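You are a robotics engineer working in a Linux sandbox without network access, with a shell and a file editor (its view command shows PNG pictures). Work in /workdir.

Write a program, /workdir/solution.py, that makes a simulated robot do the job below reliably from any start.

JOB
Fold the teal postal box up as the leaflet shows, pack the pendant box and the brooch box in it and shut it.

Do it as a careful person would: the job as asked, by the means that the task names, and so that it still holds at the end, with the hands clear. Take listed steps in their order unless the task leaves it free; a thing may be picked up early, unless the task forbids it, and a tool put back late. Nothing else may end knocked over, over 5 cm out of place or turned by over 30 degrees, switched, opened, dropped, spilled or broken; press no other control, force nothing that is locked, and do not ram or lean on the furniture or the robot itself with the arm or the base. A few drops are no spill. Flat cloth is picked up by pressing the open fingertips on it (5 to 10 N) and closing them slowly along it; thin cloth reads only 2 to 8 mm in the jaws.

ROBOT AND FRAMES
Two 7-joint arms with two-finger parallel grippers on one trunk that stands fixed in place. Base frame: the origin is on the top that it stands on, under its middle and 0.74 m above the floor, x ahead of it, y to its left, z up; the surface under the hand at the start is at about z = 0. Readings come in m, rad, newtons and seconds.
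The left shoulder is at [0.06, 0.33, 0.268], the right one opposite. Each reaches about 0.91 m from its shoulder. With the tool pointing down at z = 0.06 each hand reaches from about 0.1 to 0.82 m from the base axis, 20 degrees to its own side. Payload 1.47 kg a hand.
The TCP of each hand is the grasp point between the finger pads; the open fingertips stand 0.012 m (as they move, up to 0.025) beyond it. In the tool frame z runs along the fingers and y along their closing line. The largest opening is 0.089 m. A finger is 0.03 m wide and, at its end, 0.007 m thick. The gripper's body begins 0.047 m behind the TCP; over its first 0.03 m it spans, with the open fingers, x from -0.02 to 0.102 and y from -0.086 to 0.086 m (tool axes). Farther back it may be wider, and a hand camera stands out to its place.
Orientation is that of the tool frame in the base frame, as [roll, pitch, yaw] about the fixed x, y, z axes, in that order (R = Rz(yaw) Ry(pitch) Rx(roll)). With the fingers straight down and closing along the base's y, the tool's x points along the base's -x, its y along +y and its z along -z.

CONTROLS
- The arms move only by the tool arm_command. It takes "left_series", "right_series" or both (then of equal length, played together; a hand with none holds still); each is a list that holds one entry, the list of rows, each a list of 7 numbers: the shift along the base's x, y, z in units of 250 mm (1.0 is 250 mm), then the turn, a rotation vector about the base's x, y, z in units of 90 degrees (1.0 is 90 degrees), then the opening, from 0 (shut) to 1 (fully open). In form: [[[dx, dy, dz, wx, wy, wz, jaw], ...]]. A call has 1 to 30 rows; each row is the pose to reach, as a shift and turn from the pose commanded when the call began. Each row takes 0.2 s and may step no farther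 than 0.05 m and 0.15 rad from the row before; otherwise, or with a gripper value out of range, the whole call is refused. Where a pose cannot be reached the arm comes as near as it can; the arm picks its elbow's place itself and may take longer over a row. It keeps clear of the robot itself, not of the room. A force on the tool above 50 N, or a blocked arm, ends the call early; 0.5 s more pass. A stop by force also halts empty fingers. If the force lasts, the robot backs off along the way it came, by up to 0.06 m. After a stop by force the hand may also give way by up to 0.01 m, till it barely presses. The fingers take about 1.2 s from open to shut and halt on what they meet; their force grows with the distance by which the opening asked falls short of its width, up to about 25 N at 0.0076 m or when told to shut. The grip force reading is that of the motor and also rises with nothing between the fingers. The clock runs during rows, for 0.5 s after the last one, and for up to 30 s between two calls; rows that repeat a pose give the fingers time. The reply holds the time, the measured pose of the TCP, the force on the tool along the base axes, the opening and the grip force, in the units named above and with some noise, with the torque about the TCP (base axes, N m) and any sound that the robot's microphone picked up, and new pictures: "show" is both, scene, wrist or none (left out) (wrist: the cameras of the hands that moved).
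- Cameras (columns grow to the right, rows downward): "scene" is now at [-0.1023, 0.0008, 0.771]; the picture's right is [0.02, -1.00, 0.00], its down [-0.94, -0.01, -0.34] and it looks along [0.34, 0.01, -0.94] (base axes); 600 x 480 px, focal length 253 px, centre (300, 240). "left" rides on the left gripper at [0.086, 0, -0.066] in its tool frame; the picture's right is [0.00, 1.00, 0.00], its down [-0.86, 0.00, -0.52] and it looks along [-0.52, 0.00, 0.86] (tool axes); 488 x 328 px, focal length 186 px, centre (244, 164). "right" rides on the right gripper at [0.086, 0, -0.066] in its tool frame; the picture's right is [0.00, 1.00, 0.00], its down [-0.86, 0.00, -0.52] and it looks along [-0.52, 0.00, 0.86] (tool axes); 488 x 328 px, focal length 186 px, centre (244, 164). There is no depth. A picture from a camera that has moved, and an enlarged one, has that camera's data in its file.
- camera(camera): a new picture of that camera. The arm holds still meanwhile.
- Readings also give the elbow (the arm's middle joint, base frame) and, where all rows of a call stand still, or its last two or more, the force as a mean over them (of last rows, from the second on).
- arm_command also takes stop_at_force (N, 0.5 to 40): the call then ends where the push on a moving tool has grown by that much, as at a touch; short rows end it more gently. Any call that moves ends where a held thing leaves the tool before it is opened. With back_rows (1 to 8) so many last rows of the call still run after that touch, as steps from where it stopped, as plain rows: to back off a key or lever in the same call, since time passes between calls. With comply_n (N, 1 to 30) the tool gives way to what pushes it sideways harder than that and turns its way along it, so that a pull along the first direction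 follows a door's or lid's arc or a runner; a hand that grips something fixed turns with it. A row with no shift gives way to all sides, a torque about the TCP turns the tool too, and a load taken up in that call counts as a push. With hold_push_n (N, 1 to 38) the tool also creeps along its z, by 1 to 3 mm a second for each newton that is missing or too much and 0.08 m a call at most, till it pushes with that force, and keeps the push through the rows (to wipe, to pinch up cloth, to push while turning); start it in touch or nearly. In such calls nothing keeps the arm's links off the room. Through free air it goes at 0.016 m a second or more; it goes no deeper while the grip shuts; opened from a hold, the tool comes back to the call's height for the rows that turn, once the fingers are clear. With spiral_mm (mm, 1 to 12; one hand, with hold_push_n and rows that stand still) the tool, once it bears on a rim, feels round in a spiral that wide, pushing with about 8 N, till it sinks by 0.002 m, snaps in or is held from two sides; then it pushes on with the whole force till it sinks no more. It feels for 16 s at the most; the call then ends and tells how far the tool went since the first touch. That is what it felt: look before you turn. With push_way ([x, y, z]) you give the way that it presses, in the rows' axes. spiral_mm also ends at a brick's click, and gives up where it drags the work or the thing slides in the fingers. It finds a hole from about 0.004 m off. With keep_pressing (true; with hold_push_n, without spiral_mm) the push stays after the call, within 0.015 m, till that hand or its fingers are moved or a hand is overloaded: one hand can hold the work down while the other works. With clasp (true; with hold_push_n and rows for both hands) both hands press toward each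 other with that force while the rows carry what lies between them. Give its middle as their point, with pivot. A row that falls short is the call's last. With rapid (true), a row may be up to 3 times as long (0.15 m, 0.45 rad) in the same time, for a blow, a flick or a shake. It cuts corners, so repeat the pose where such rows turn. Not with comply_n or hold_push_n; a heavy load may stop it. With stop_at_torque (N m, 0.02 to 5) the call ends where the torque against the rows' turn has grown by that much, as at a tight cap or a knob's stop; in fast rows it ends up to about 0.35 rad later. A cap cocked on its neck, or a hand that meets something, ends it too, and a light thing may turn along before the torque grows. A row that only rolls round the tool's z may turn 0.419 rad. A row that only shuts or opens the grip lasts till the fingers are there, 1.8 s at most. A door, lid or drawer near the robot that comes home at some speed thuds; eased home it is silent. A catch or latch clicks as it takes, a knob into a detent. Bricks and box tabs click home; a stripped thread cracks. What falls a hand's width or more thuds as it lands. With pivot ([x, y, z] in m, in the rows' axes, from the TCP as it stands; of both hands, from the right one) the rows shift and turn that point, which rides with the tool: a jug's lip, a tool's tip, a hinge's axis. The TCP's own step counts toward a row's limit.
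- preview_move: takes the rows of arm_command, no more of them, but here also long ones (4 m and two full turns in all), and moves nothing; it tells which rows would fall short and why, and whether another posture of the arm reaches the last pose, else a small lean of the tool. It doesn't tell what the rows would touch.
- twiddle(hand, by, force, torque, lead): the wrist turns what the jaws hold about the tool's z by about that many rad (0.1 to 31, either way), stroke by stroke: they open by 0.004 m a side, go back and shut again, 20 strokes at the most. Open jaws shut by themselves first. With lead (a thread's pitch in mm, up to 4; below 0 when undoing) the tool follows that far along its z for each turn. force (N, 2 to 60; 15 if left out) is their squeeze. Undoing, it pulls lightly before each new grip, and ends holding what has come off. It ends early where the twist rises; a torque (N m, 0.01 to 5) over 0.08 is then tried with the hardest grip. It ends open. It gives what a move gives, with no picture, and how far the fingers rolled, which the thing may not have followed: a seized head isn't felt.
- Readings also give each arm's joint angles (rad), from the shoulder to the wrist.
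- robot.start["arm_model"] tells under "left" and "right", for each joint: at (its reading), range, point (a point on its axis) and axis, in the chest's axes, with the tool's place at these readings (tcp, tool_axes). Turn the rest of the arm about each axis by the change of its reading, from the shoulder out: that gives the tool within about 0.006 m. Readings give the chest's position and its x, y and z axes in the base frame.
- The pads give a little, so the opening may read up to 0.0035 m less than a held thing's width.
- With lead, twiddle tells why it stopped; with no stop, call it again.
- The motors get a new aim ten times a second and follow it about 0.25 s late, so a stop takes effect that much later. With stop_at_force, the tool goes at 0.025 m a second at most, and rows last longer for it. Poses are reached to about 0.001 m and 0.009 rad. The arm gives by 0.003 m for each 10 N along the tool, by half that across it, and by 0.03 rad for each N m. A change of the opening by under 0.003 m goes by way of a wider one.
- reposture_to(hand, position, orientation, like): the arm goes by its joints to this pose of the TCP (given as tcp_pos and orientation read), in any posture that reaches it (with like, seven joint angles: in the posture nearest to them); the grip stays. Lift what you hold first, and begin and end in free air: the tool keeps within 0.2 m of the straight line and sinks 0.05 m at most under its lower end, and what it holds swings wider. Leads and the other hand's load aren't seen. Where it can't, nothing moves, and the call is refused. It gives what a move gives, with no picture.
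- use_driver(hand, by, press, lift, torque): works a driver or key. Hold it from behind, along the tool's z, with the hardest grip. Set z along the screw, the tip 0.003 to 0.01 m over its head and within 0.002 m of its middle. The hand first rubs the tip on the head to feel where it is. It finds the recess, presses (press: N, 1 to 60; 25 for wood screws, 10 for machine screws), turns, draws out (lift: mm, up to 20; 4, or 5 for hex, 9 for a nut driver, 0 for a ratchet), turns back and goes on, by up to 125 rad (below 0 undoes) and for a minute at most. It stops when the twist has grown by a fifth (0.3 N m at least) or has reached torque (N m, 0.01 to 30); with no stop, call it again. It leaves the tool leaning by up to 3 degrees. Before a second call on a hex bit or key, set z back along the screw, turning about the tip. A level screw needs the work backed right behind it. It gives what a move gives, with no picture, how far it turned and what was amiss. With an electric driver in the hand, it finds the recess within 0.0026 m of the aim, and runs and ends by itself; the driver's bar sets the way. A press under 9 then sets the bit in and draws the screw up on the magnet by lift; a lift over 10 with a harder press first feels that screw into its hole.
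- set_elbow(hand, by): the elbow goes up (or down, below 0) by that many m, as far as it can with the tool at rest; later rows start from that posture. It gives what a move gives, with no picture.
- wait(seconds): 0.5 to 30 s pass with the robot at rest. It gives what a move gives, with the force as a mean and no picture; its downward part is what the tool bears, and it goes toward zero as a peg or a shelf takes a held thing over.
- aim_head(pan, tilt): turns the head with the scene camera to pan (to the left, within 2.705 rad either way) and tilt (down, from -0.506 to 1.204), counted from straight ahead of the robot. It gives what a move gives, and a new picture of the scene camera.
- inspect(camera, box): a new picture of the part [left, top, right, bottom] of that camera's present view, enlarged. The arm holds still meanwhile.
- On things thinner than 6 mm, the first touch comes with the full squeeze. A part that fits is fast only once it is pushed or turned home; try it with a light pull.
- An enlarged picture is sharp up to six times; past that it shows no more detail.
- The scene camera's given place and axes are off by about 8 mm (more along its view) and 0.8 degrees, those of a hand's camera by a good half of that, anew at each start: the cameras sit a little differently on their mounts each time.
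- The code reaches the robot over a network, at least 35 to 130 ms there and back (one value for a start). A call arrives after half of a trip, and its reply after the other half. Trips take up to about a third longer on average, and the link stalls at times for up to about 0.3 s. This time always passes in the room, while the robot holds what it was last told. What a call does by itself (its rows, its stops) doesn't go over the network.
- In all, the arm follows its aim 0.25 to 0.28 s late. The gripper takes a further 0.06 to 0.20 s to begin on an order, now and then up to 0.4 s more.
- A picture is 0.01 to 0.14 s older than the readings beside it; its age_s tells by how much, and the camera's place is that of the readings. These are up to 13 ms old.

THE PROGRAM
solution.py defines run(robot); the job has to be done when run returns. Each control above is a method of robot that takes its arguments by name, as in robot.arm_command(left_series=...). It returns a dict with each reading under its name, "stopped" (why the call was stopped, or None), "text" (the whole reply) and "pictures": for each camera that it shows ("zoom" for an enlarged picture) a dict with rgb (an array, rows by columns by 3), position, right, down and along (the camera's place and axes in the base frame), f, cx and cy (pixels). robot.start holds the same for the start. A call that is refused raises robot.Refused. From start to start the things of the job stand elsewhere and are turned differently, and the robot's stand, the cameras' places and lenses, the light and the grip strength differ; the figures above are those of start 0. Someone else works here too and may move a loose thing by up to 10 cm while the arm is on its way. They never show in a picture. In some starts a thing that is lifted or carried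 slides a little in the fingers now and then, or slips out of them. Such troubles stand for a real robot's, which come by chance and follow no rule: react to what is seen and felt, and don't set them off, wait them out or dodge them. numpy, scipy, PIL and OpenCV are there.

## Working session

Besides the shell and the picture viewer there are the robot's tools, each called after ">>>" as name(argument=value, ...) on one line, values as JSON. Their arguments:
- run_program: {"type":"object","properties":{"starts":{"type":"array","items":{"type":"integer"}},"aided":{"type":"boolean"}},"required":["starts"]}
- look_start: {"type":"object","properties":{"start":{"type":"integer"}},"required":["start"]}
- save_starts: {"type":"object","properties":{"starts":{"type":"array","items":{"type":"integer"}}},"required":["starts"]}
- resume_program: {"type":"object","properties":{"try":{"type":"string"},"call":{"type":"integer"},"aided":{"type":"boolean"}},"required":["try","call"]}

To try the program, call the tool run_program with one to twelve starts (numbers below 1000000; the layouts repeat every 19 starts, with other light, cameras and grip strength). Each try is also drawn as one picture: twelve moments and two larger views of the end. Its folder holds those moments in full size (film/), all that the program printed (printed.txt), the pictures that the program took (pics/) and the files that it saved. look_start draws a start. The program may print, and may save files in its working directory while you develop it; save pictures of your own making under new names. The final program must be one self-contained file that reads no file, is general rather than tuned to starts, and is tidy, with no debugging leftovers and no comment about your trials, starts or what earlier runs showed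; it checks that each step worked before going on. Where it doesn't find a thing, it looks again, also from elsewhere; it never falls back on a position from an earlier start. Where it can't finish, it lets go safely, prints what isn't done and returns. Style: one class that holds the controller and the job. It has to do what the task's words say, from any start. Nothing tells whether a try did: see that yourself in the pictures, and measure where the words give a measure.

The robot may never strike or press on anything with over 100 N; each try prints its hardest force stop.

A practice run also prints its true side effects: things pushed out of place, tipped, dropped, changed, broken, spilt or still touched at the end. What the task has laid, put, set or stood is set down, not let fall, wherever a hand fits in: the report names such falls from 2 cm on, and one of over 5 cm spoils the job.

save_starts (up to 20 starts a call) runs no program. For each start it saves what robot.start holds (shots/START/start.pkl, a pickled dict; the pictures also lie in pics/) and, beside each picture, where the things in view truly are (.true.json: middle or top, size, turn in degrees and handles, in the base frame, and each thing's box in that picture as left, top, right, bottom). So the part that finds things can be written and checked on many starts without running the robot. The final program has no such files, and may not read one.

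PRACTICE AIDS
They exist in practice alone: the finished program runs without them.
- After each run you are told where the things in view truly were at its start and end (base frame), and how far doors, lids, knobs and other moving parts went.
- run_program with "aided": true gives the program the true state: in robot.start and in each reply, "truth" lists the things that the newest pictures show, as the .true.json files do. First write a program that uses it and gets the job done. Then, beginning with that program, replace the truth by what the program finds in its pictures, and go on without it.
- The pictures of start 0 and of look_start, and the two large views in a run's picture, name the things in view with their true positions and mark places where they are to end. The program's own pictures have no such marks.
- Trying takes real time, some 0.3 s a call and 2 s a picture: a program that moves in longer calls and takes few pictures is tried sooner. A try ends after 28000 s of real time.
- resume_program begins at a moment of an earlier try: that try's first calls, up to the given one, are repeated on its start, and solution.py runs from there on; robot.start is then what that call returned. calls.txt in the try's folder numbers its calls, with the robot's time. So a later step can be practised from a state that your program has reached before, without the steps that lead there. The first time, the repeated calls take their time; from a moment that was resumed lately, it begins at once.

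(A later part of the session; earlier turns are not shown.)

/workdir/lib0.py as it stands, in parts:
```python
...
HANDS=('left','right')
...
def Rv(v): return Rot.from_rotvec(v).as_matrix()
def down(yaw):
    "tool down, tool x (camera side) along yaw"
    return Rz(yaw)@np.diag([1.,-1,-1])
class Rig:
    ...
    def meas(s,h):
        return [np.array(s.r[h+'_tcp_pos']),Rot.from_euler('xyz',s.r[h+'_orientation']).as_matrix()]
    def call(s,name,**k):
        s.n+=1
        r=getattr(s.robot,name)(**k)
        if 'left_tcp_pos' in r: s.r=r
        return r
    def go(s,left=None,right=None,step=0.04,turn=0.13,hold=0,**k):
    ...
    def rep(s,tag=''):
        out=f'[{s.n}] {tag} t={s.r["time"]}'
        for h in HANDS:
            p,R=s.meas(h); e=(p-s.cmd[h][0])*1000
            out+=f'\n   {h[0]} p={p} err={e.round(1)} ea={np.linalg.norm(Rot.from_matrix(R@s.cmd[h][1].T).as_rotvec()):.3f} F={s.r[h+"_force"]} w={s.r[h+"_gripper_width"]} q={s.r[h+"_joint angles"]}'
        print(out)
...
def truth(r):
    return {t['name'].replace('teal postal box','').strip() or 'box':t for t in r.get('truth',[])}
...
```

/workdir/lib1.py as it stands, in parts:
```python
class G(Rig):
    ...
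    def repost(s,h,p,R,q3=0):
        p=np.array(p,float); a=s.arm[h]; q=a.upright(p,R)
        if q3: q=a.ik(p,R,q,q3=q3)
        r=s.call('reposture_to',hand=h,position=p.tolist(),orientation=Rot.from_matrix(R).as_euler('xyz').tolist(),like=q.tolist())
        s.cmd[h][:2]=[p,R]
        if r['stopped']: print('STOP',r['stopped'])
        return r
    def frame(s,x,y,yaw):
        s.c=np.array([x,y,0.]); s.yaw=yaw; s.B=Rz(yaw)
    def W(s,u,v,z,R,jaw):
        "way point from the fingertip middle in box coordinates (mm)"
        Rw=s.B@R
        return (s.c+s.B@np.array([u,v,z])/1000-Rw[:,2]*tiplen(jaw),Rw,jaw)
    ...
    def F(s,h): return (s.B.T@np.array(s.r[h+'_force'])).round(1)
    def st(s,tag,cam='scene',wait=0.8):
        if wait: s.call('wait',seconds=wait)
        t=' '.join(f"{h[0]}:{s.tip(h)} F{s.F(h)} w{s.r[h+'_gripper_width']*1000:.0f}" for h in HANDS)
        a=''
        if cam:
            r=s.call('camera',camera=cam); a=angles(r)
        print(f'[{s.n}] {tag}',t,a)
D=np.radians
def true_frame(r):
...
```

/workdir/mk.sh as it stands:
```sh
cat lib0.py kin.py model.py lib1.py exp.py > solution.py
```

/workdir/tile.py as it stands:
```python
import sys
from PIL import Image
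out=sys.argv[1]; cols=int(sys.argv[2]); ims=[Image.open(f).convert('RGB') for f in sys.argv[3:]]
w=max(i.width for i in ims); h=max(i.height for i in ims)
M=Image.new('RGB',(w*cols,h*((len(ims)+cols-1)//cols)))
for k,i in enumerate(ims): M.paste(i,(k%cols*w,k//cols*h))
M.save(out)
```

>>> resume_program(try="009_start18", call=6, aided=true)

```text
start 18: the program ran to its end; ended at 149 s after 74 calls; force stops 0; side effects: postal is still touched; picture: runs/010_start18/film.png
truly, at the start (base frame, m): teal postal box middle [0.188, -0.045, 0.002], turned 101.0 degrees; pendant box middle [0.24, -0.261, 0.009], turned -153.0 degrees; teal postal box inside top [0.186, -0.045, 0.003], turned 101.0 degrees; brooch box middle [0.301, 0.28, 0.009], turned 22.0 degrees; teal postal box left front ear middle [0.297, -0.135, 0.002], turned to -0.0 degrees (shut 90.0, open 0.0); teal postal box inner wall middle [0.324, -0.018, 0.002], turned to -0.0 degrees (shut 90.0, open 0.0); teal postal box right front ear middle [0.255, 0.079, 0.002], turned to -0.0 degrees (shut 90.0, open 0.0); teal postal box wall top middle [0.299, -0.023, 0.002], turned to -0.0 degrees (shut 90.0, open 0.0); teal postal box front wall middle [0.273, -0.028, 0.002], turned to -0.0 degrees (shut 90.0, open 0.0); teal postal box left side middle [0.209, -0.152, 0.002], turned to 0.0 degrees (shut 90.0, open 0.0); teal postal box right side middle [0.167, 0.062, 0.002], turned to 0.0 degrees (shut 90.0, open 0.0); teal postal box left back ear middle [0.125, -0.169, 0.002], turned to 0.0 degrees (shut 90.0, open 0.0); teal postal box back wall middle [0.103, -0.062, 0.002], turned to -0.0 degrees (shut 90.0, open 0.0); teal postal box right back ear middle [0.082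, 0.045, 0.002], turned to 0.0 degrees (shut 90.0, open 0.0)
truly, at the end (base frame, m): teal postal box middle [0.291, -0.019, 0.002], turned 102.0 degrees; pendant box middle [0.24, -0.261, 0.009], turned -153.0 degrees; teal postal box inside top [0.29, -0.02, 0.003], turned 102.0 degrees; brooch box middle [0.301, 0.28, 0.009], turned 22.0 degrees; teal postal box right side middle [0.268, 0.087, 0.002], turned to 0.0 degrees (shut 90.0, open 0.0); teal postal box left side middle [0.315, -0.126, 0.002], turned to 0.4 degrees (shut 90.0, open 0.0); teal postal box front wall middle [0.376, -0.001, 0.002], turned to 0.0 degrees (shut 90.0, open 0.0); teal postal box right back ear middle [0.184, 0.068, 0.002], turned to 0.6 degrees (shut 90.0, open 0.0); teal postal box back wall middle [0.207, -0.038, 0.002], turned to 0.1 degrees (shut 90.0, open 0.0); teal postal box right front ear middle [0.355, 0.106, 0.002], turned to -0.0 degrees (shut 90.0, open 0.0); teal postal box left back ear middle [0.231, -0.144, 0.002], turned to 0.5 degrees (shut 90.0, open 0.0); teal postal box left front ear middle [0.402, -0.107, 0.002], turned to -0.0 degrees (shut 90.0, open 0.0); teal postal box wall top middle [0.401, 0.005, 0.002], turned to -0.0 degrees (shut 90.0, open 0.0); teal postal box inner wall middle [0.426, 0.01, 0.002], turned to -0.0 degrees (shut 90.0, open 0.0); teal postal box lid middle [0.127, -0.056, 0.002], turned to -0.1 degrees (shut 90.0, open 0.0); teal postal box right lid wing middle [0.103, 0.04, 0.002], turned to 0.2 degrees (shut 90.0, open 0.0)
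truly, parts that move: teal postal box left front ear turns from 90 (shut) to 0 (open) degrees: -0 at the start, -0 to -0 on the way, -0 at the end; teal postal box inner wall turns from 90 (shut) to 0 (open) degrees: -0 at the start, -0 to -0 on the way, -0 at the end; teal postal box right front ear turns from 90 (shut) to 0 (open) degrees: -0 at the start, -0 to -0 on the way, -0 at the end; teal postal box wall top turns from 90 (shut) to 0 (open) degrees: -0 at the start, -0 to -0 on the way, -0 at the end; teal postal box front wall turns from 90 (shut) to 0 (open) degrees: -0 at the start, -0 to -0 on the way, 0 at the end; teal postal box left side turns from 90 (shut) to 0 (open) degrees: 0 at the start, 0 to 0.4 on the way, 0.4 at the end; teal postal box right side turns from 90 (shut) to 0 (open) degrees: 0 at the start, 0 to 8.7 on the way, 0 at the end; teal postal box left back ear turns from 90 (shut) to 0 (open) degrees: 0 at the start, 0 to 0.6 on the way, 0.5 at the end

[29] th 90 l:[103.3   0.1  33.2] F[-0.3  0.3 -0.5] w89 r:[-38.   -2.5   2.8] F[-3.9  2.4 14.8] w89  | box [0.291, -0.02, 0.002] yaw 102.0 tilt 0
[32]    released l:[149.6   0.7  10.4] F[ 0.7 -0.  -1.2] w89 r:[-37.9  -2.5   2.8] F[-2.7  2.3 15.2] w89  | box [0.291, -0.02, 0.002] yaw 102.0 tilt 0
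[35] th 90 l:[102.5  -0.4  32.5] F[ 1.8  0.6 -0.2] w89 r:[-37.8  -2.6   2.8] F[-3.9  1.4 14.9] w89  | box [0.291, -0.02, 0.002] yaw 102.0 tilt 0
[37]    dwell l:[102.5  -0.4  32.5] F[0.3 0.5 0.2] w89 r:[-37.5  -2.6   2.7] F[-3.1  2.5 14.5] w89  | box [0.291, -0.019, 0.002] yaw 102.0 tilt 0
[40]    released l:[151.1  -0.2   9.5] F[-1.1 -0.3  0. ] w89 r:[-37.4  -2.6   2.7] F[-3.3  1.7 14.7] w89  | box [0.291, -0.019, 0.002] yaw 102.0 tilt 0
[43] th 135 l:[79.4  0.3 25.2] F[ 0.1 -0.8  0. ] w89 r:[-37.4  -2.6   2.7] F[-2.6  1.7 15.1] w89  | box [0.291, -0.019, 0.002] yaw 102.0 tilt 0
[46]    released l:[150.5  -0.2   9.6] F[ 0.3 -0.2 -0.1] w89 r:[-37.4  -2.7   2.7] F[-3.1  2.4 14.6] w89  | box [0.291, -0.019, 0.002] yaw 102.0 tilt 0
[49] th 160 l:[71.1 -0.5 13.7] F[ 2.6 -0.2  2.7] w89 r:[-37.3  -2.7   2.6] F[-3.4  2.6 15.2] w89  | box [0.291, -0.019, 0.002] yaw 102.0 tilt 0
[52]    released l:[150.8  -1.9   9.7] F[0.9 0.4 0.4] w89 r:[-37.3  -2.7   2.7] F[-2.8  1.8 15.5] w89  | box [0.291, -0.019, 0.002] yaw 102.0 tilt 0
[55] th 178 l:[70.   0.2  4.1] F[5.5 0.4 3.1] w89 r:[-37.5  -2.8   2.6] F[-4.3  2.2 14.4] w89  | box [0.291, -0.019, 0.002] yaw 102.0 tilt 0
[58]    released l:[148.6  -0.1   9.5] F[ 0.2 -1.1  0. ] w89 r:[-37.4  -2.8   2.6] F[-2.5  1.6 14.2] w89  | box [0.291, -0.019, 0.002] yaw 102.0 tilt 0
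[61] th 178 l:[69.2 -0.4  5.5] F[6.3 0.3 3.8] w89 r:[-37.5  -2.9   2.7] F[-2.9  1.7 13.7] w90  | box [0.291, -0.019, 0.002] yaw 102.0 tilt 0
[63]    dwell l:[69.2 -0.4  5.5] F[ 6.6 -0.2  3.9] w89 r:[-37.7  -2.9   2.7] F[-4.7  1.2 13.6] w90  | box [0.291, -0.02, 0.002] yaw 102.0 tilt 0
[66]    released l:[150.6  -0.    9.7] F[ 0.1 -0.5 -0.6] w89 r:[-37.6  -2.9   2.8] F[-3.2  1.  13.6] w90  | box [0.291, -0.019, 0.002] yaw 102.0 tilt 0
[69] th 178 l:[69.8 -0.1  5. ] F[ 5.3 -0.3  3.1] w89 r:[-37.8  -3.    2.7] F[-3.7  0.7 14.7] w90  | box [0.291, -0.02, 0.002] yaw 102.0 tilt 0
[72]    released l:[149.9  -0.3   9.9] F[-0.9  0.1  0.5] w89 r:[-37.7  -2.9   2.7] F[-2.6  1.2 14.2] w90  | box [0.291, -0.02, 0.002] yaw 102.0 tilt 0
[74] later l:[149.9  -0.2   9.9] F[ 0.   0.1 -0.8] w89 r:[-37.5  -3.    2.7] F[-3.2  1.3 14.1] w90  | box [0.291, -0.019, 0.002] yaw 102.0 tilt 0
```

```bash
cd /workdir; head -12 $(ls -d runs/* | tail -1)/printed.txt
```

```text
[5] beside l:[152.   -0.3   0.8] F[-0.5  0.4 -0.2] w89 r:[-38.4  -2.    2.7] F[-4.7  2.8 16.4] w89 
[7] edge l:[146.8   0.7   0.2] F[ 5.2 -1.1  1.4] w89 r:[-38.4  -2.1   2.7] F[-4.7  3.  14.2] w89 
[10] z 5 l:[146.7   0.7   4.6] F[ 3.1  0.7 -0.8] w89 r:[-38.4  -2.1   2.7] F[-4.3  2.2 15. ] w89 rs=5 | box [0.291, -0.02, 0.002] yaw 102.0 tilt 0
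[13] z 10 l:[146.2   1.2   9. ] F[ 5.3 -1.1 -1.1] w89 r:[-38.4  -2.2   2.7] F[-4.7  2.4 15.5] w89 rs=9 | box [0.291, -0.02, 0.002] yaw 102.0 tilt 0
[16] z 18 l:[140.3  -0.2  18.7] F[-0.1  0.2  0.3] w89 r:[-38.3  -2.3   2.7] F[-3.5  2.8 15.1] w89  | box [0.291, -0.02, 0.002] yaw 102.0 tilt 0
[19] rel l:[152.1  -0.2  17.7] F[ 0.6  0.2 -0.2] w89 r:[-38.3  -2.4   2.8] F[-4.2  2.1 14.9] w89  | box [0.291, -0.02, 0.002] yaw 102.0 tilt 0
[23] th 45 l:[134.3   0.3  20.1] F[0.4 0.4 0.6] w89 r:[-38.2  -2.4   2.8] F[-3.4  2.7 15. ] w89  | box [0.291, -0.02, 0.002] yaw 102.0 tilt 0
[26]    released l:[149.4  -0.2  10. ] F[-0.6  0.4 -0.1] w89 r:[-38.1  -2.5   2.8] F[-4.1  1.6 14.1] w89  | box [0.291, -0.02, 0.002] yaw 102.0 tilt 0
[29] th 90 l:[103.3   0.1  33.2] F[-0.3  0.3 -0.5] w89 r:[-38.   -2.5   2.8] F[-3.9  2.4 14.8] w89  | box [0.291, -0.02, 0.002] yaw 102.0 tilt 0
[32]    released l:[149.6   0.7  10.4] F[ 0.7 -0.  -1.2] w89 r:[-37.9  -2.5   2.8] F[-2.7  2.3 15.2] w89  | box [0.291, -0.02, 0.002] yaw 102.0 tilt 0
[35] th 90 l:[102.5  -0.4  32.5] F[ 1.8  0.6 -0.2] w89 r:[-37.8  -2.6   2.8] F[-3.9  1.4 14.9] w89  | box [0.291, -0.02, 0.002] yaw 102.0 tilt 0
[37]    dwell l:[102.5  -0.4  32.5] F[0.3 0.5 0.2] w89 r:[-37.5  -2.6   2.7] F[-3.1  2.5 14.5] w89  | box [0.291, -0.019, 0.002] yaw 102.0 tilt 0
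```

```bash
cd /workdir; python3 - <<'E'
s=open('lib1.py').read()
s=s.replace("""    def st(s,tag,cam='scene',wait=0.8):""","""    def st(s,tag,cam='scene',wait=0.8,hands=HANDS):""").replace("""for h in HANDS)
        a=''""","""for h in hands)
        a=''""")
open('lib1.py','w').write(s)
s=open('lib0.py').read()
s=s.replace("""s+=f" | box {T['box']['centre']} yaw {T['box']['yaw']} tilt {T['box']['tilt']}\"""","""s+=" | "+' '.join(f"{x*1000:.0f}" for x in T['box']['centre'])+f" y{T['box']['yaw']:.0f} t{T['box']['tilt']}\"""")
open('lib0.py','w').write(s)
E
cat > exp.py <<'E'
def run(robot):
    g=G(robot); L=('left',)
    g.frame(*true_frame(g.call('camera',camera='right')))
    H=down(D(180)); P=down(0)
    Ht=Rv([0,D(-10),0])@H
    g.go(right=[g.W(-50,0,20,H,1),g.W(-50,0,8,H,1),g.W(-50,0,-4,H,1)],step=0.01)
    g.go(left=[g.W(152,0,30,P,1)]);g.go(left=[g.W(152,0,0.5,P,1)],step=0.01)
    g.go(left=g.W(141,0,0.5,P,1),step=0.002); g.st('edge',None)
    for z in (5,10,18,26):
        du=45-np.sqrt(45**2-z**2)
        g.go(left=g.W(141-du,0,0.5+z,P,1),step=0.002); g.st(f'z {z}','left',hands=L)
    g.go(left=g.W(152,0,24,P,1),step=0.004);g.st('rel','left',hands=L)
    if truth(g.r)['right side']['now']<5: return
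    def pt(th):
        t=D(th)
        if th<=90: return g.W(86.5+15+45*np.cos(t)+1.5*np.sin(t),0,min(33,th*.5),P,1)
        return g.W(86.5+15+33*np.cos(t)+1.5*np.sin(t),0,1.5+33*np.sin(t)-1.5*np.cos(t),P,1)
    g.go(left=g.W(152,0,2,P,1),step=0.01)
    last=0
    for th,dw in ((60,0),(90,0),(90,10),(135,0),(160,0),(178,0),(178,15),(178,0)):
        a=np.arange(max(10,last/2-10),th,10).tolist()+[th]
        g.go(left=[pt(x) for x in a],step=0.01); g.st(f'th {th}','left',hands=L)
        if dw: g.st('   dwell','left',wait=dw,hands=L)
        a=np.arange(th,max(0,th/2-25),-15).tolist()
        g.go(left=[pt(x) for x in a]+[g.W(150,0,10,P,1)],step=0.02); g.st(f'   released','left',hands=())
        last=th
    g.st('later',wait=15)
    g.go(left=g.W(150,0,100,P,1),right=g.W(-50,0,100,H,1))
    Rl=Rv([0,D(59),0])@P
    g.go(left=g.W(70,0,110,Rl,1),right=g.W(-70,0,150,H,1)); g.rep()
    for j in (1,0):
        g.go(right=g.W(-70,0,150,H,j),hold=2)
        g.call('inspect',camera='left',box=[94,60,394,260])
    g.go(right=g.W(-70,0,150,down(D(270)),0),hold=2)
    g.call('inspect',camera='left',box=[94,60,394,260]); g.rep()
E
sh mk.sh
```

```text
(no output)
```

>>> resume_program(try="009_start18", call=6, aided=true)

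```text
start 18: the program ran to its end; ended at 163 s after 84 calls; force stops 0; side effects: none; picture: runs/011_start18/film.png
truly, at the start (base frame, m): teal postal box middle [0.188, -0.045, 0.002], turned 101.0 degrees; pendant box middle [0.24, -0.261, 0.009], turned -153.0 degrees; teal postal box inside top [0.186, -0.045, 0.003], turned 101.0 degrees; brooch box middle [0.301, 0.28, 0.009], turned 22.0 degrees; teal postal box left front ear middle [0.297, -0.135, 0.002], turned to -0.0 degrees (shut 90.0, open 0.0); teal postal box inner wall middle [0.324, -0.018, 0.002], turned to -0.0 degrees (shut 90.0, open 0.0); teal postal box right front ear middle [0.255, 0.079, 0.002], turned to -0.0 degrees (shut 90.0, open 0.0); teal postal box wall top middle [0.299, -0.023, 0.002], turned to -0.0 degrees (shut 90.0, open 0.0); teal postal box front wall middle [0.273, -0.028, 0.002], turned to -0.0 degrees (shut 90.0, open 0.0); teal postal box left side middle [0.209, -0.152, 0.002], turned to 0.0 degrees (shut 90.0, open 0.0); teal postal box right side middle [0.167, 0.062, 0.002], turned to 0.0 degrees (shut 90.0, open 0.0); teal postal box left back ear middle [0.125, -0.169, 0.002], turned to 0.0 degrees (shut 90.0, open 0.0); teal postal box back wall middle [0.103, -0.062, 0.002], turned to -0.0 degrees (shut 90.0, open 0.0); teal postal box right back ear middle [0.082, 0.045, 0.002], turned to 0.0 degrees (shut 90.0, open 0.0)
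truly, at the end (base frame, m): teal postal box middle [0.292, -0.021, 0.002], turned 102.0 degrees; pendant box middle [0.24, -0.261, 0.009], turned -153.0 degrees; teal postal box inside top [0.291, -0.021, 0.003], turned 102.0 degrees; brooch box middle [0.301, 0.28, 0.009], turned 22.0 degrees; teal postal box right side middle [0.274, 0.061, 0.024], turned to 96.6 degrees (shut 90.0, open 0.0); teal postal box right back ear middle [0.194, 0.062, 0.026], turned to -45.3 degrees (shut 90.0, open 0.0); teal postal box right front ear middle [0.349, 0.098, 0.026], turned to -44.5 degrees (shut 90.0, open 0.0); teal postal box back wall middle [0.207, -0.039, 0.002], turned to 0.1 degrees (shut 90.0, open 0.0); teal postal box front wall middle [0.377, -0.002, 0.002], turned to 0.0 degrees (shut 90.0, open 0.0); teal postal box left side middle [0.315, -0.128, 0.002], turned to 0.4 degrees (shut 90.0, open 0.0); teal postal box wall top middle [0.402, 0.003, 0.002], turned to -0.0 degrees (shut 90.0, open 0.0); teal postal box left back ear middle [0.231, -0.146, 0.002], turned to 0.5 degrees (shut 90.0, open 0.0); teal postal box inner wall middle [0.427, 0.009, 0.002], turned to -0.0 degrees (shut 90.0, open 0.0); teal postal box left front ear middle [0.403, -0.108, 0.002], turned to -0.0 degrees (shut 90.0, open 0.0); teal postal box right lid wing middle [0.104, 0.039, 0.002], turned to 0.2 degrees (shut 90.0, open 0.0); teal postal box lid middle [0.128, -0.057, 0.002], turned to -0.1 degrees (shut 90.0, open 0.0)
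truly, parts that move: teal postal box left front ear turns from 90 (shut) to 0 (open) degrees: -0 at the start, -0 to -0 on the way, -0 at the end; teal postal box inner wall turns from 90 (shut) to 0 (open) degrees: -0 at the start, -0 to -0 on the way, -0 at the end; teal postal box right front ear turns from 90 (shut) to 0 (open) degrees: -0 at the start, -78.1 to -0 on the way, -44.5 at the end; teal postal box wall top turns from 90 (shut) to 0 (open) degrees: -0 at the start, -0 to -0 on the way, -0 at the end; teal postal box front wall turns from 90 (shut) to 0 (open) degrees: -0 at the start, -0 to -0 on the way, 0 at the end; teal postal box left side turns from 90 (shut) to 0 (open) degrees: 0 at the start, 0 to 0.4 on the way, 0.4 at the end; teal postal box right side turns from 90 (shut) to 0 (open) degrees: 0 at the start, 0 to 161.5 on the way, 96.6 at the end; teal postal box left back ear turns from 90 (shut) to 0 (open) degrees: 0 at the start, 0 to 0.6 on the way, 0.5 at the end
-48.5  -2.8   2.8] F[-5.   3.7 18.4] w89 
[9] z 5 l:[146.4   1.3   3.7] F[ 8.6 -1.3 -0.9] w89 rs=4 | 291 -21 2 y102 t0
[12] z 10 l:[145.7   1.3   8.1] F[ 8.  -1.1 -1.8] w89 rs=10 | 291 -21 2 y102 t0
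[15] z 18 l:[143.7   1.1  15.4] F[11.1 -1.6 -1. ] w89 rs=20 | 291 -21 2 y102 t0
[18] z 26 l:[139.    1.5  24.5] F[13.1 -1.2  3.1] w89 rs=32 | 291 -21 2 y103 t0
[21] rel l:[151.7   0.6  23.7] F[ 0.1  0.2 -0.4] w89 rs=12 | 291 -21 2 y102 t0
[25] th 60 l:[128.4   0.4  30.7] F[ 7.6 -0.2  5.1] w89 rs=52 | 291 -22 2 y103 t0
[28]    released  rs=25 | 291 -22 2 y102 t0
[31] th 90 l:[104.5   0.3  32.6] F[ 2.7 -1.1  0.5] w89 rs=87 | 291 -21 2 y102 t0
[34]    released  rs=45 | 291 -21 2 y102 t0
[37] th 90 l:[103.7   0.8  32.6] F[ 1.4 -1.   1.1] w89 rs=88 | 291 -21 2 y102 t0
[39]    dwell l:[103.8   0.7  32.5] F[ 1.8 -1.   1.1] w89 rs=88 | 291 -21 2 y102 t0
[42]    released  rs=51 | 292 -21 2 y102 t0
[45] th 135 l:[79.7 -0.7 26.4] F[ 3.2 -1.5  1.3] w89 rs=133 | 292 -21 2 y102 t0
[48]    released  rs=72 | 292 -21 2 y102 t0
[51] th 160 l:[72.9 -1.2 16.9] F[ 8.4 -3.   8.3] w89 rbe=-55, rfe=-55, rs=154 | 292 -21 1 y102 t0
[54]    released  rbe=-25, rfe=-25, rs=84 | 292 -21 2 y102 t0
[57] th 178 l:[70.3 -0.8 12.8] F[16.6  2.9 27.9] w89 rbe=-79, rfe=-77, rs=161 | 292 -21 1 y102 t0
[60]    released  rbe=-41, rfe=-40, rs=92 | 292 -21 2 y102 t0
[63] th 178 l:[70.7 -0.4 12.5] F[16.5  3.4 28.1] w89 rbe=-79, rfe=-78, rs=162 | 292 -21 1 y102 t0
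[65]    dwell l:[69.8 -1.  12.5] F[14.5  2.4 29.2] w89 rbe=-79, rfe=-78, rs=161 | 292 -21 1 y102 t0
[68]    released  rbe=-45, rfe=-44, rs=97 | 293 -21 2 y102 t0
[71] th 178 l:[70.1 -0.5 12.4] F[16.   5.2 29.2] w89 rbe=-79, rfe=-78, rs=162 | 293 -21 1 y102 t0
[74]    released  rbe=-45, rfe=-44, rs=97 | 293 -21 2 y102 t0
[76] later l:[149.1  -1.2   9.5] F[ 0.1 -0.7  0. ] w89 r:[-48.4  -4.5   2.7] F[-2.3  1.3 16.3] w90 rbe=-45, rfe=-44, rs=97 | 293 -21 2 y102 t0
[78]  t=156.5
   l p=[0.2742 0.0578 0.1155] err=[ 0.5 -0.1 -0.7] ea=0.009 F=[-0.4, 0.4, -1.3] w=0.0889 q=[1.084, -0.408, -0.452, 2.985, 2.114, 0.546, 0.398]
   r p=[ 0.3054 -0.0881  0.1622] err=[0.4 1.  0.2] ea=0.008 F=[-0.7, -0.3, -0.1] w=0.0885 q=[0.67, -0.34, 0.106, 2.583, 0.045, 0.895, 2.096]
[84]  t=162.6
   l p=[0.2742 0.0578 0.1158] err=[ 0.5 -0.1 -0.4] ea=0.007 F=[-0.6, -0.2, 0.5] w=0.0889 q=[1.082, -0.408, -0.45, 2.985, 2.107, 0.548, 0.401]
   r p=[ 0.3057 -0.0883  0.1737] err=[ 0.7  0.8 -0.5] ea=0.008 F=[-0.6, -0.2, 0.1] w=0.0 q=[0.913, -0.36, -0.129, 2.56, -0.059, 0.939, 0.611]
```

```bash
cd /workdir; head -8 $(ls -d runs/* | tail -1)/printed.txt
```

```text
[6] edge l:[146.4   0.9   0.5] F[12.8  0.2  6.2] w89 r:[-48.5  -2.8   2.8] F[-5.   3.7 18.4] w89 
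[9] z 5 l:[146.4   1.3   3.7] F[ 8.6 -1.3 -0.9] w89 rs=4 | 291 -21 2 y102 t0
[12] z 10 l:[145.7   1.3   8.1] F[ 8.  -1.1 -1.8] w89 rs=10 | 291 -21 2 y102 t0
[15] z 18 l:[143.7   1.1  15.4] F[11.1 -1.6 -1. ] w89 rs=20 | 291 -21 2 y102 t0
[18] z 26 l:[139.    1.5  24.5] F[13.1 -1.2  3.1] w89 rs=32 | 291 -21 2 y103 t0
[21] rel l:[151.7   0.6  23.7] F[ 0.1  0.2 -0.4] w89 rs=12 | 291 -21 2 y102 t0
[25] th 60 l:[128.4   0.4  30.7] F[ 7.6 -0.2  5.1] w89 rs=52 | 291 -22 2 y103 t0
[28]    released  rs=25 | 291 -22 2 y102 t0
```

```bash
cd /workdir
cd runs/011_start18/pics; ls *zoom.png; cat $(ls *zoom.json | tail -1); python3 /workdir/tile.py /workdir/pics/a.png 3 *zoom.png; python3 -c "
from PIL import Image; print(Image.open('/workdir/pics/a.png').size)"
```

```text
107_zoom.png
109_zoom.png
112_zoom.png
{"position": [0.2522, 0.1563, 0.0746], "right": [0.9771, 0.2126, 0.0055], "down": [-0.0057, 0.0002, 1.0], "along": [0.2126, -0.9771, 0.0014], "f": 302.9, "cx": 244.0, "cy": 170.5, "age_s": 0.02}(1464, 328)
```

View /workdir/pics/a.png

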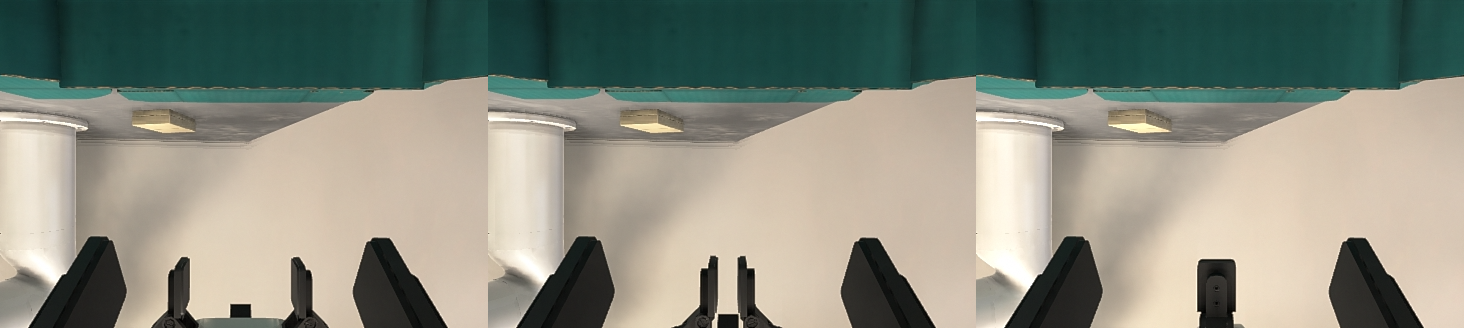

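```bash
cd /workdir; cat > exp.py <<'E'
def run(robot):
    g=G(robot)
    g.frame(0.32,-0.03,D(90))
    H=down(D(180)); P=down(0)
    g.repost('left',[0.36,0.16,0.2],down(D(90))); 
    g.repost('right',[0.32,-0.10,0.06],down(D(-90)))
    Rl=Rv([0,D(59),0])@P
    g.go(left=g.W(70,0,170,Rl,1),right=g.W(-70,0,30,H,1)); g.rep()
    out=[]
    for j,yaw in ((1,180),(0.5,180),(0,180),(0,270),(1,270)):
        g.go(right=g.W(-70,0,30,down(D(yaw)),j),hold=7)
        for box in ([0,0,488,328],[144,30,344,164],[194,60,294,127]):
            r=g.call('inspect',camera='left',box=box); out.append((r['pictures']['zoom'],g.meas('right'),g.r['right_gripper_width']))
    pickle.dump(out,open('grip.pkl','wb'))
E
sh mk.sh
```

```text
(no output)
```

>>> run_program(starts=[18])

```text
start 18: the program ran to its end; ended at 29 s after 23 calls; force stops 0; side effects: none; picture: runs/012_start18/film.png
truly, at the start (base frame, m): teal postal box middle [0.188, -0.045, 0.002], turned 101.0 degrees; pendant box middle [0.24, -0.261, 0.009], turned -153.0 degrees; teal postal box inside top [0.186, -0.045, 0.003], turned 101.0 degrees; brooch box middle [0.301, 0.28, 0.009], turned 22.0 degrees; teal postal box left front ear middle [0.297, -0.135, 0.002], turned to -0.0 degrees (shut 90.0, open 0.0); teal postal box inner wall middle [0.324, -0.018, 0.002], turned to -0.0 degrees (shut 90.0, open 0.0); teal postal box right front ear middle [0.255, 0.079, 0.002], turned to -0.0 degrees (shut 90.0, open 0.0); teal postal box wall top middle [0.299, -0.023, 0.002], turned to -0.0 degrees (shut 90.0, open 0.0); teal postal box front wall middle [0.273, -0.028, 0.002], turned to -0.0 degrees (shut 90.0, open 0.0); teal postal box left side middle [0.209, -0.152, 0.002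], turned to 0.0 degrees (shut 90.0, open 0.0); teal postal box right side middle [0.167, 0.062, 0.002], turned to 0.0 degrees (shut 90.0, open 0.0); teal postal box left back ear middle [0.125, -0.169, 0.002], turned to 0.0 degrees (shut 90.0, open 0.0); teal postal box back wall middle [0.103, -0.062, 0.002], turned to -0.0 degrees (shut 90.0, open 0.0); teal postal box right back ear middle [0.082, 0.045, 0.002], turned to 0.0 degrees (shut 90.0, open 0.0)
truly, at the end (base frame, m): teal postal box middle [0.188, -0.045, 0.002], turned 101.0 degrees; pendant box middle [0.24, -0.261, 0.009], turned -153.0 degrees; teal postal box inside top [0.186, -0.045, 0.003], turned 101.0 degrees; brooch box middle [0.301, 0.28, 0.009], turned 22.0 degrees; teal postal box left front ear middle [0.297, -0.135, 0.002], turned to -0.0 degrees (shut 90.0, open 0.0); teal postal box wall top middle [0.299, -0.023, 0.002], turned to -0.0 degrees (shut 90.0, open 0.0); teal postal box inner wall middle [0.324, -0.018, 0.002], turned to -0.0 degrees (shut 90.0, open 0.0); teal postal box front wall middle [0.273, -0.028, 0.002], turned to -0.0 degrees (shut 90.0, open 0.0); teal postal box left side middle [0.209, -0.152, 0.002], turned to 0.0 degrees (shut 90.0, open 0.0); teal postal box right front ear middle [0.255, 0.079, 0.002], turned to -0.0 degrees (shut 90.0, open 0.0); teal postal box left back ear middle [0.125, -0.169, 0.002], turned to 0.0 degrees (shut 90.0, open 0.0); teal postal box back wall middle [0.103, -0.062, 0.002], turned to -0.0 degrees (shut 90.0, open 0.0); teal postal box right side middle [0.167, 0.062, 0.002], turned to 0.0 degrees (shut 90.0, open 0.0); teal postal box right back ear middle [0.082, 0.045, 0.002], turned to 0.0 degrees (shut 90.0,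 open 0.0); teal postal box left lid wing middle [0.039, -0.175, 0.002], turned to 0.0 degrees (shut 90.0, open 0.0); teal postal box lid middle [0.023, -0.078, 0.002], turned to -0.0 degrees (shut 90.0, open 0.0)
truly, parts that move: teal postal box left front ear turns from 90 (shut) to 0 (open) degrees: -0 at the start, -0 to -0 on the way, -0 at the end; teal postal box inner wall turns from 90 (shut) to 0 (open) degrees: -0 at the start, -0 to -0 on the way, -0 at the end; teal postal box right front ear turns from 90 (shut) to 0 (open) degrees: -0 at the start, -0 to -0 on the way, -0 at the end; teal postal box wall top turns from 90 (shut) to 0 (open) degrees: -0 at the start, -0 to -0 on the way, -0 at the end; teal postal box front wall turns from 90 (shut) to 0 (open) degrees: -0 at the start, -0 to -0 on the way, -0 at the end; teal postal box left side turns from 90 (shut) to 0 (open) degrees: 0 at the start, 0 to 0 on the way, 0 at the end; teal postal box right side turns from 90 (shut) to 0 (open) degrees: 0 at the start, 0 to 0 on the way, 0 at the end; teal postal box left back ear turns from 90 (shut) to 0 (open) degrees: 0 at the start, 0 to 0 on the way, 0 at the end
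[3]  t=14.2
   l p=[0.3203 0.0489 0.1758] err=[ 0.3 -1.4 -0.4] ea=0.001 F=[-0.3, 0.8, -1.3] w=0.089 q=[1.073, -0.436, -0.597, 2.813, 1.395, 0.654, 0.871]
   r p=[ 0.3198 -0.1001  0.0418] err=[-0.2 -0.1 -0.2] ea=0.004 F=[0.5, 0.4, 0.6] w=0.089 q=[0.661, -0.009, 0.065, 2.693, -0.003, 0.456, 2.297]
```

```bash
cd /workdir; R=$(ls -d runs/* | tail -1); ls $R; cat > gv.py <<'E'
import pickle,sys,glob,numpy as np,cv2
out=pickle.load(open(glob.glob(sys.argv[1]+'/**/grip.pkl',recursive=True)[0],'rb'))
def rect(p,pose,ax,S,a0,a1,z0,z1,off=0):
    t,R=pose; a=np.arange(a0,a1,S); z=np.arange(z0,z1,S); Z,A=np.meshgrid(z,a,indexing='ij')
    n=R[:,1-ax]; n=n*np.sign(n@(p['position']-t))
    P=t+A[...,None]*R[:,ax]+Z[...,None]*R[:,2]+off*n-p['position']
    d=P@p['along']; u=p['cx']+p['f']*(P@p['right'])/d; v=p['cy']+p['f']*(P@p['down'])/d
    im=cv2.remap(p['rgb'],u.astype('f4')-.5,v.astype('f4')-.5,cv2.INTER_CUBIC)
    im=(255*(im/255)**0.6).astype('u1')
    G=0.02 if S>0.0003 else 0.01
    for g in np.arange(-0.4,0.4,G):
        for h in np.arange(-0.2,0.2,G):
            cv2.circle(im,(int(round((h-a0)/S)),int(round((g-z0)/S))),3 if abs(g)+abs(h)<.001 else 1,(255,0,0),-1)
    return im
A=[rect(out[i*3][0],out[i*3][1],ax,0.0006,-.12,.12,-.3,.04) for i,ax in ((0,1),(2,1),(3,0))]
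B=[rect(out[i*3+1][0],out[i*3][1],ax,0.00025,a,a+.1,-.08,.035,0.01) for i,ax,a in ((0,1,0),(2,1,-.05),(3,0,-.03))]
M=np.vstack([np.hstack(A)[:,:1200],np.hstack(B)[:,:1200]]); cv2.imwrite('pics/a.png',M[...,::-1])
E
python3 gv.py $R
```

```text
calls.txt
film
film.png
grip.pkl
pics
printed.txt
solution.py
```

View /workdir/pics/a.png

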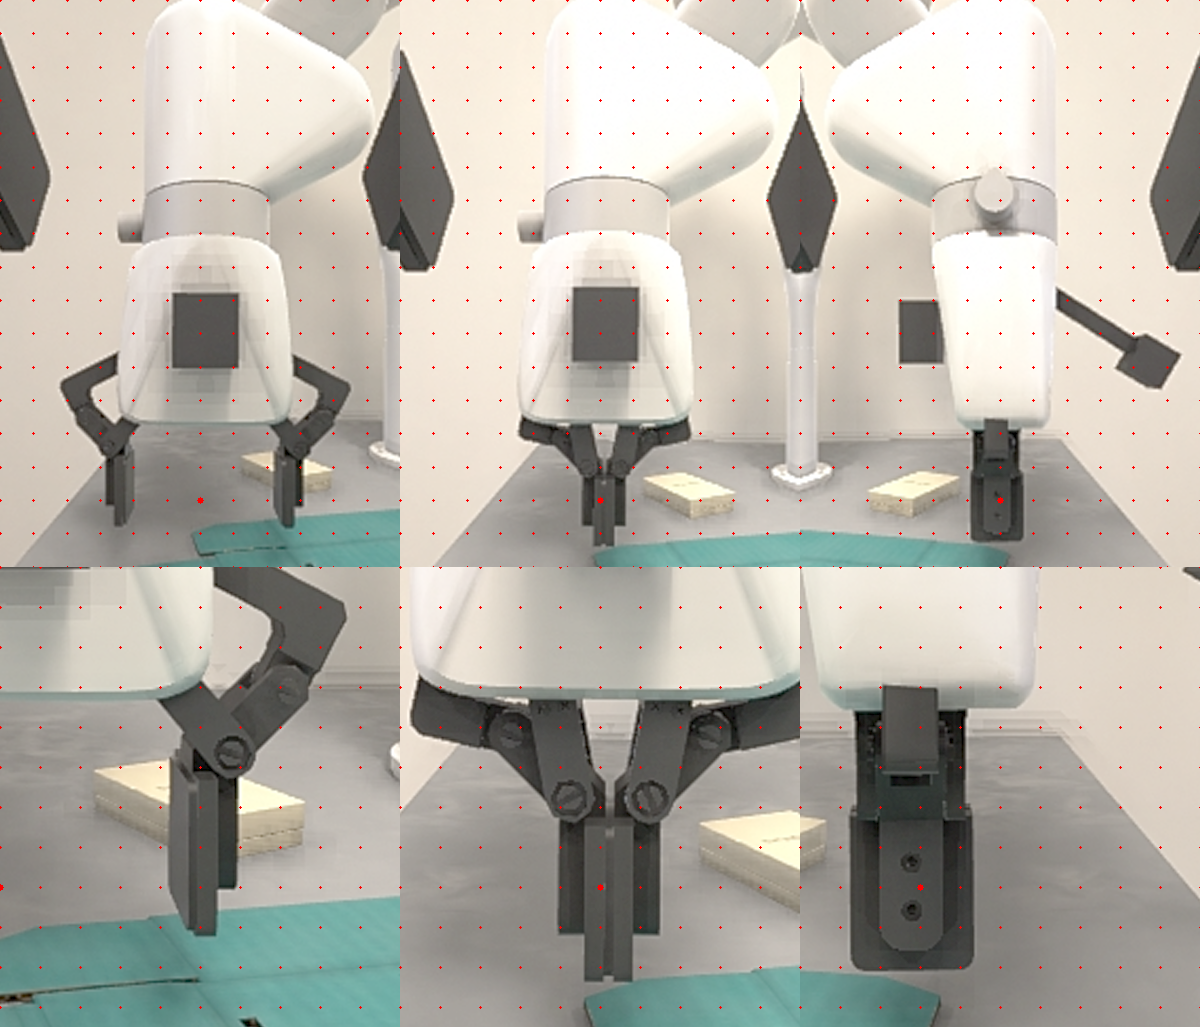

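```bash
cd /workdir
cat > outline.py <<'E'
import json,numpy as np,cv2,sys
from scipy.optimize import minimize
def load(f):
    p={k:np.array(v) for k,v in json.load(open(f+'.json')).items()}; p['rgb']=cv2.imread(f+'.png'); return p
p=load('runs/003_start0/pics/007_zoom')
S=0.3
def rect(x,y,yaw,z=0.003):
    u=np.arange(-140,140,S); v=np.arange(275,-170,-S); V,U=np.meshgrid(v,u,indexing='ij')
    c,s=np.cos(yaw),np.sin(yaw)
    P=np.stack([x+(c*U-s*V)/1e3,y+(s*U+c*V)/1e3,z+0*U],-1)-p['position']
    d=P@p['along']; a=p['cx']+p['f']*(P@p['right'])/d; b=p['cy']+p['f']*(P@p['down'])/d
    return cv2.remap(p['rgb'],a.astype('f4')-.5,b.astype('f4')-.5,cv2.INTER_CUBIC)
im=rect(*eval(sys.argv[1]))
im=np.clip((im.astype(float)-30)*1.8,0,255).astype('u1')
for u in range(-140,141,10):
    for v in range(-170,276,10):
        cv2.circle(im,(int(round((u+140)/S)),int(round((275-v)/S))),2 if u%50==0 and v%50==0 else 1,(0,0,255),-1)
cv2.imwrite('pics/a.png',im)
E
python3 outline.py "(0.156,-0.037,np.radians(-77.7))"
```

```text
(no output)
```

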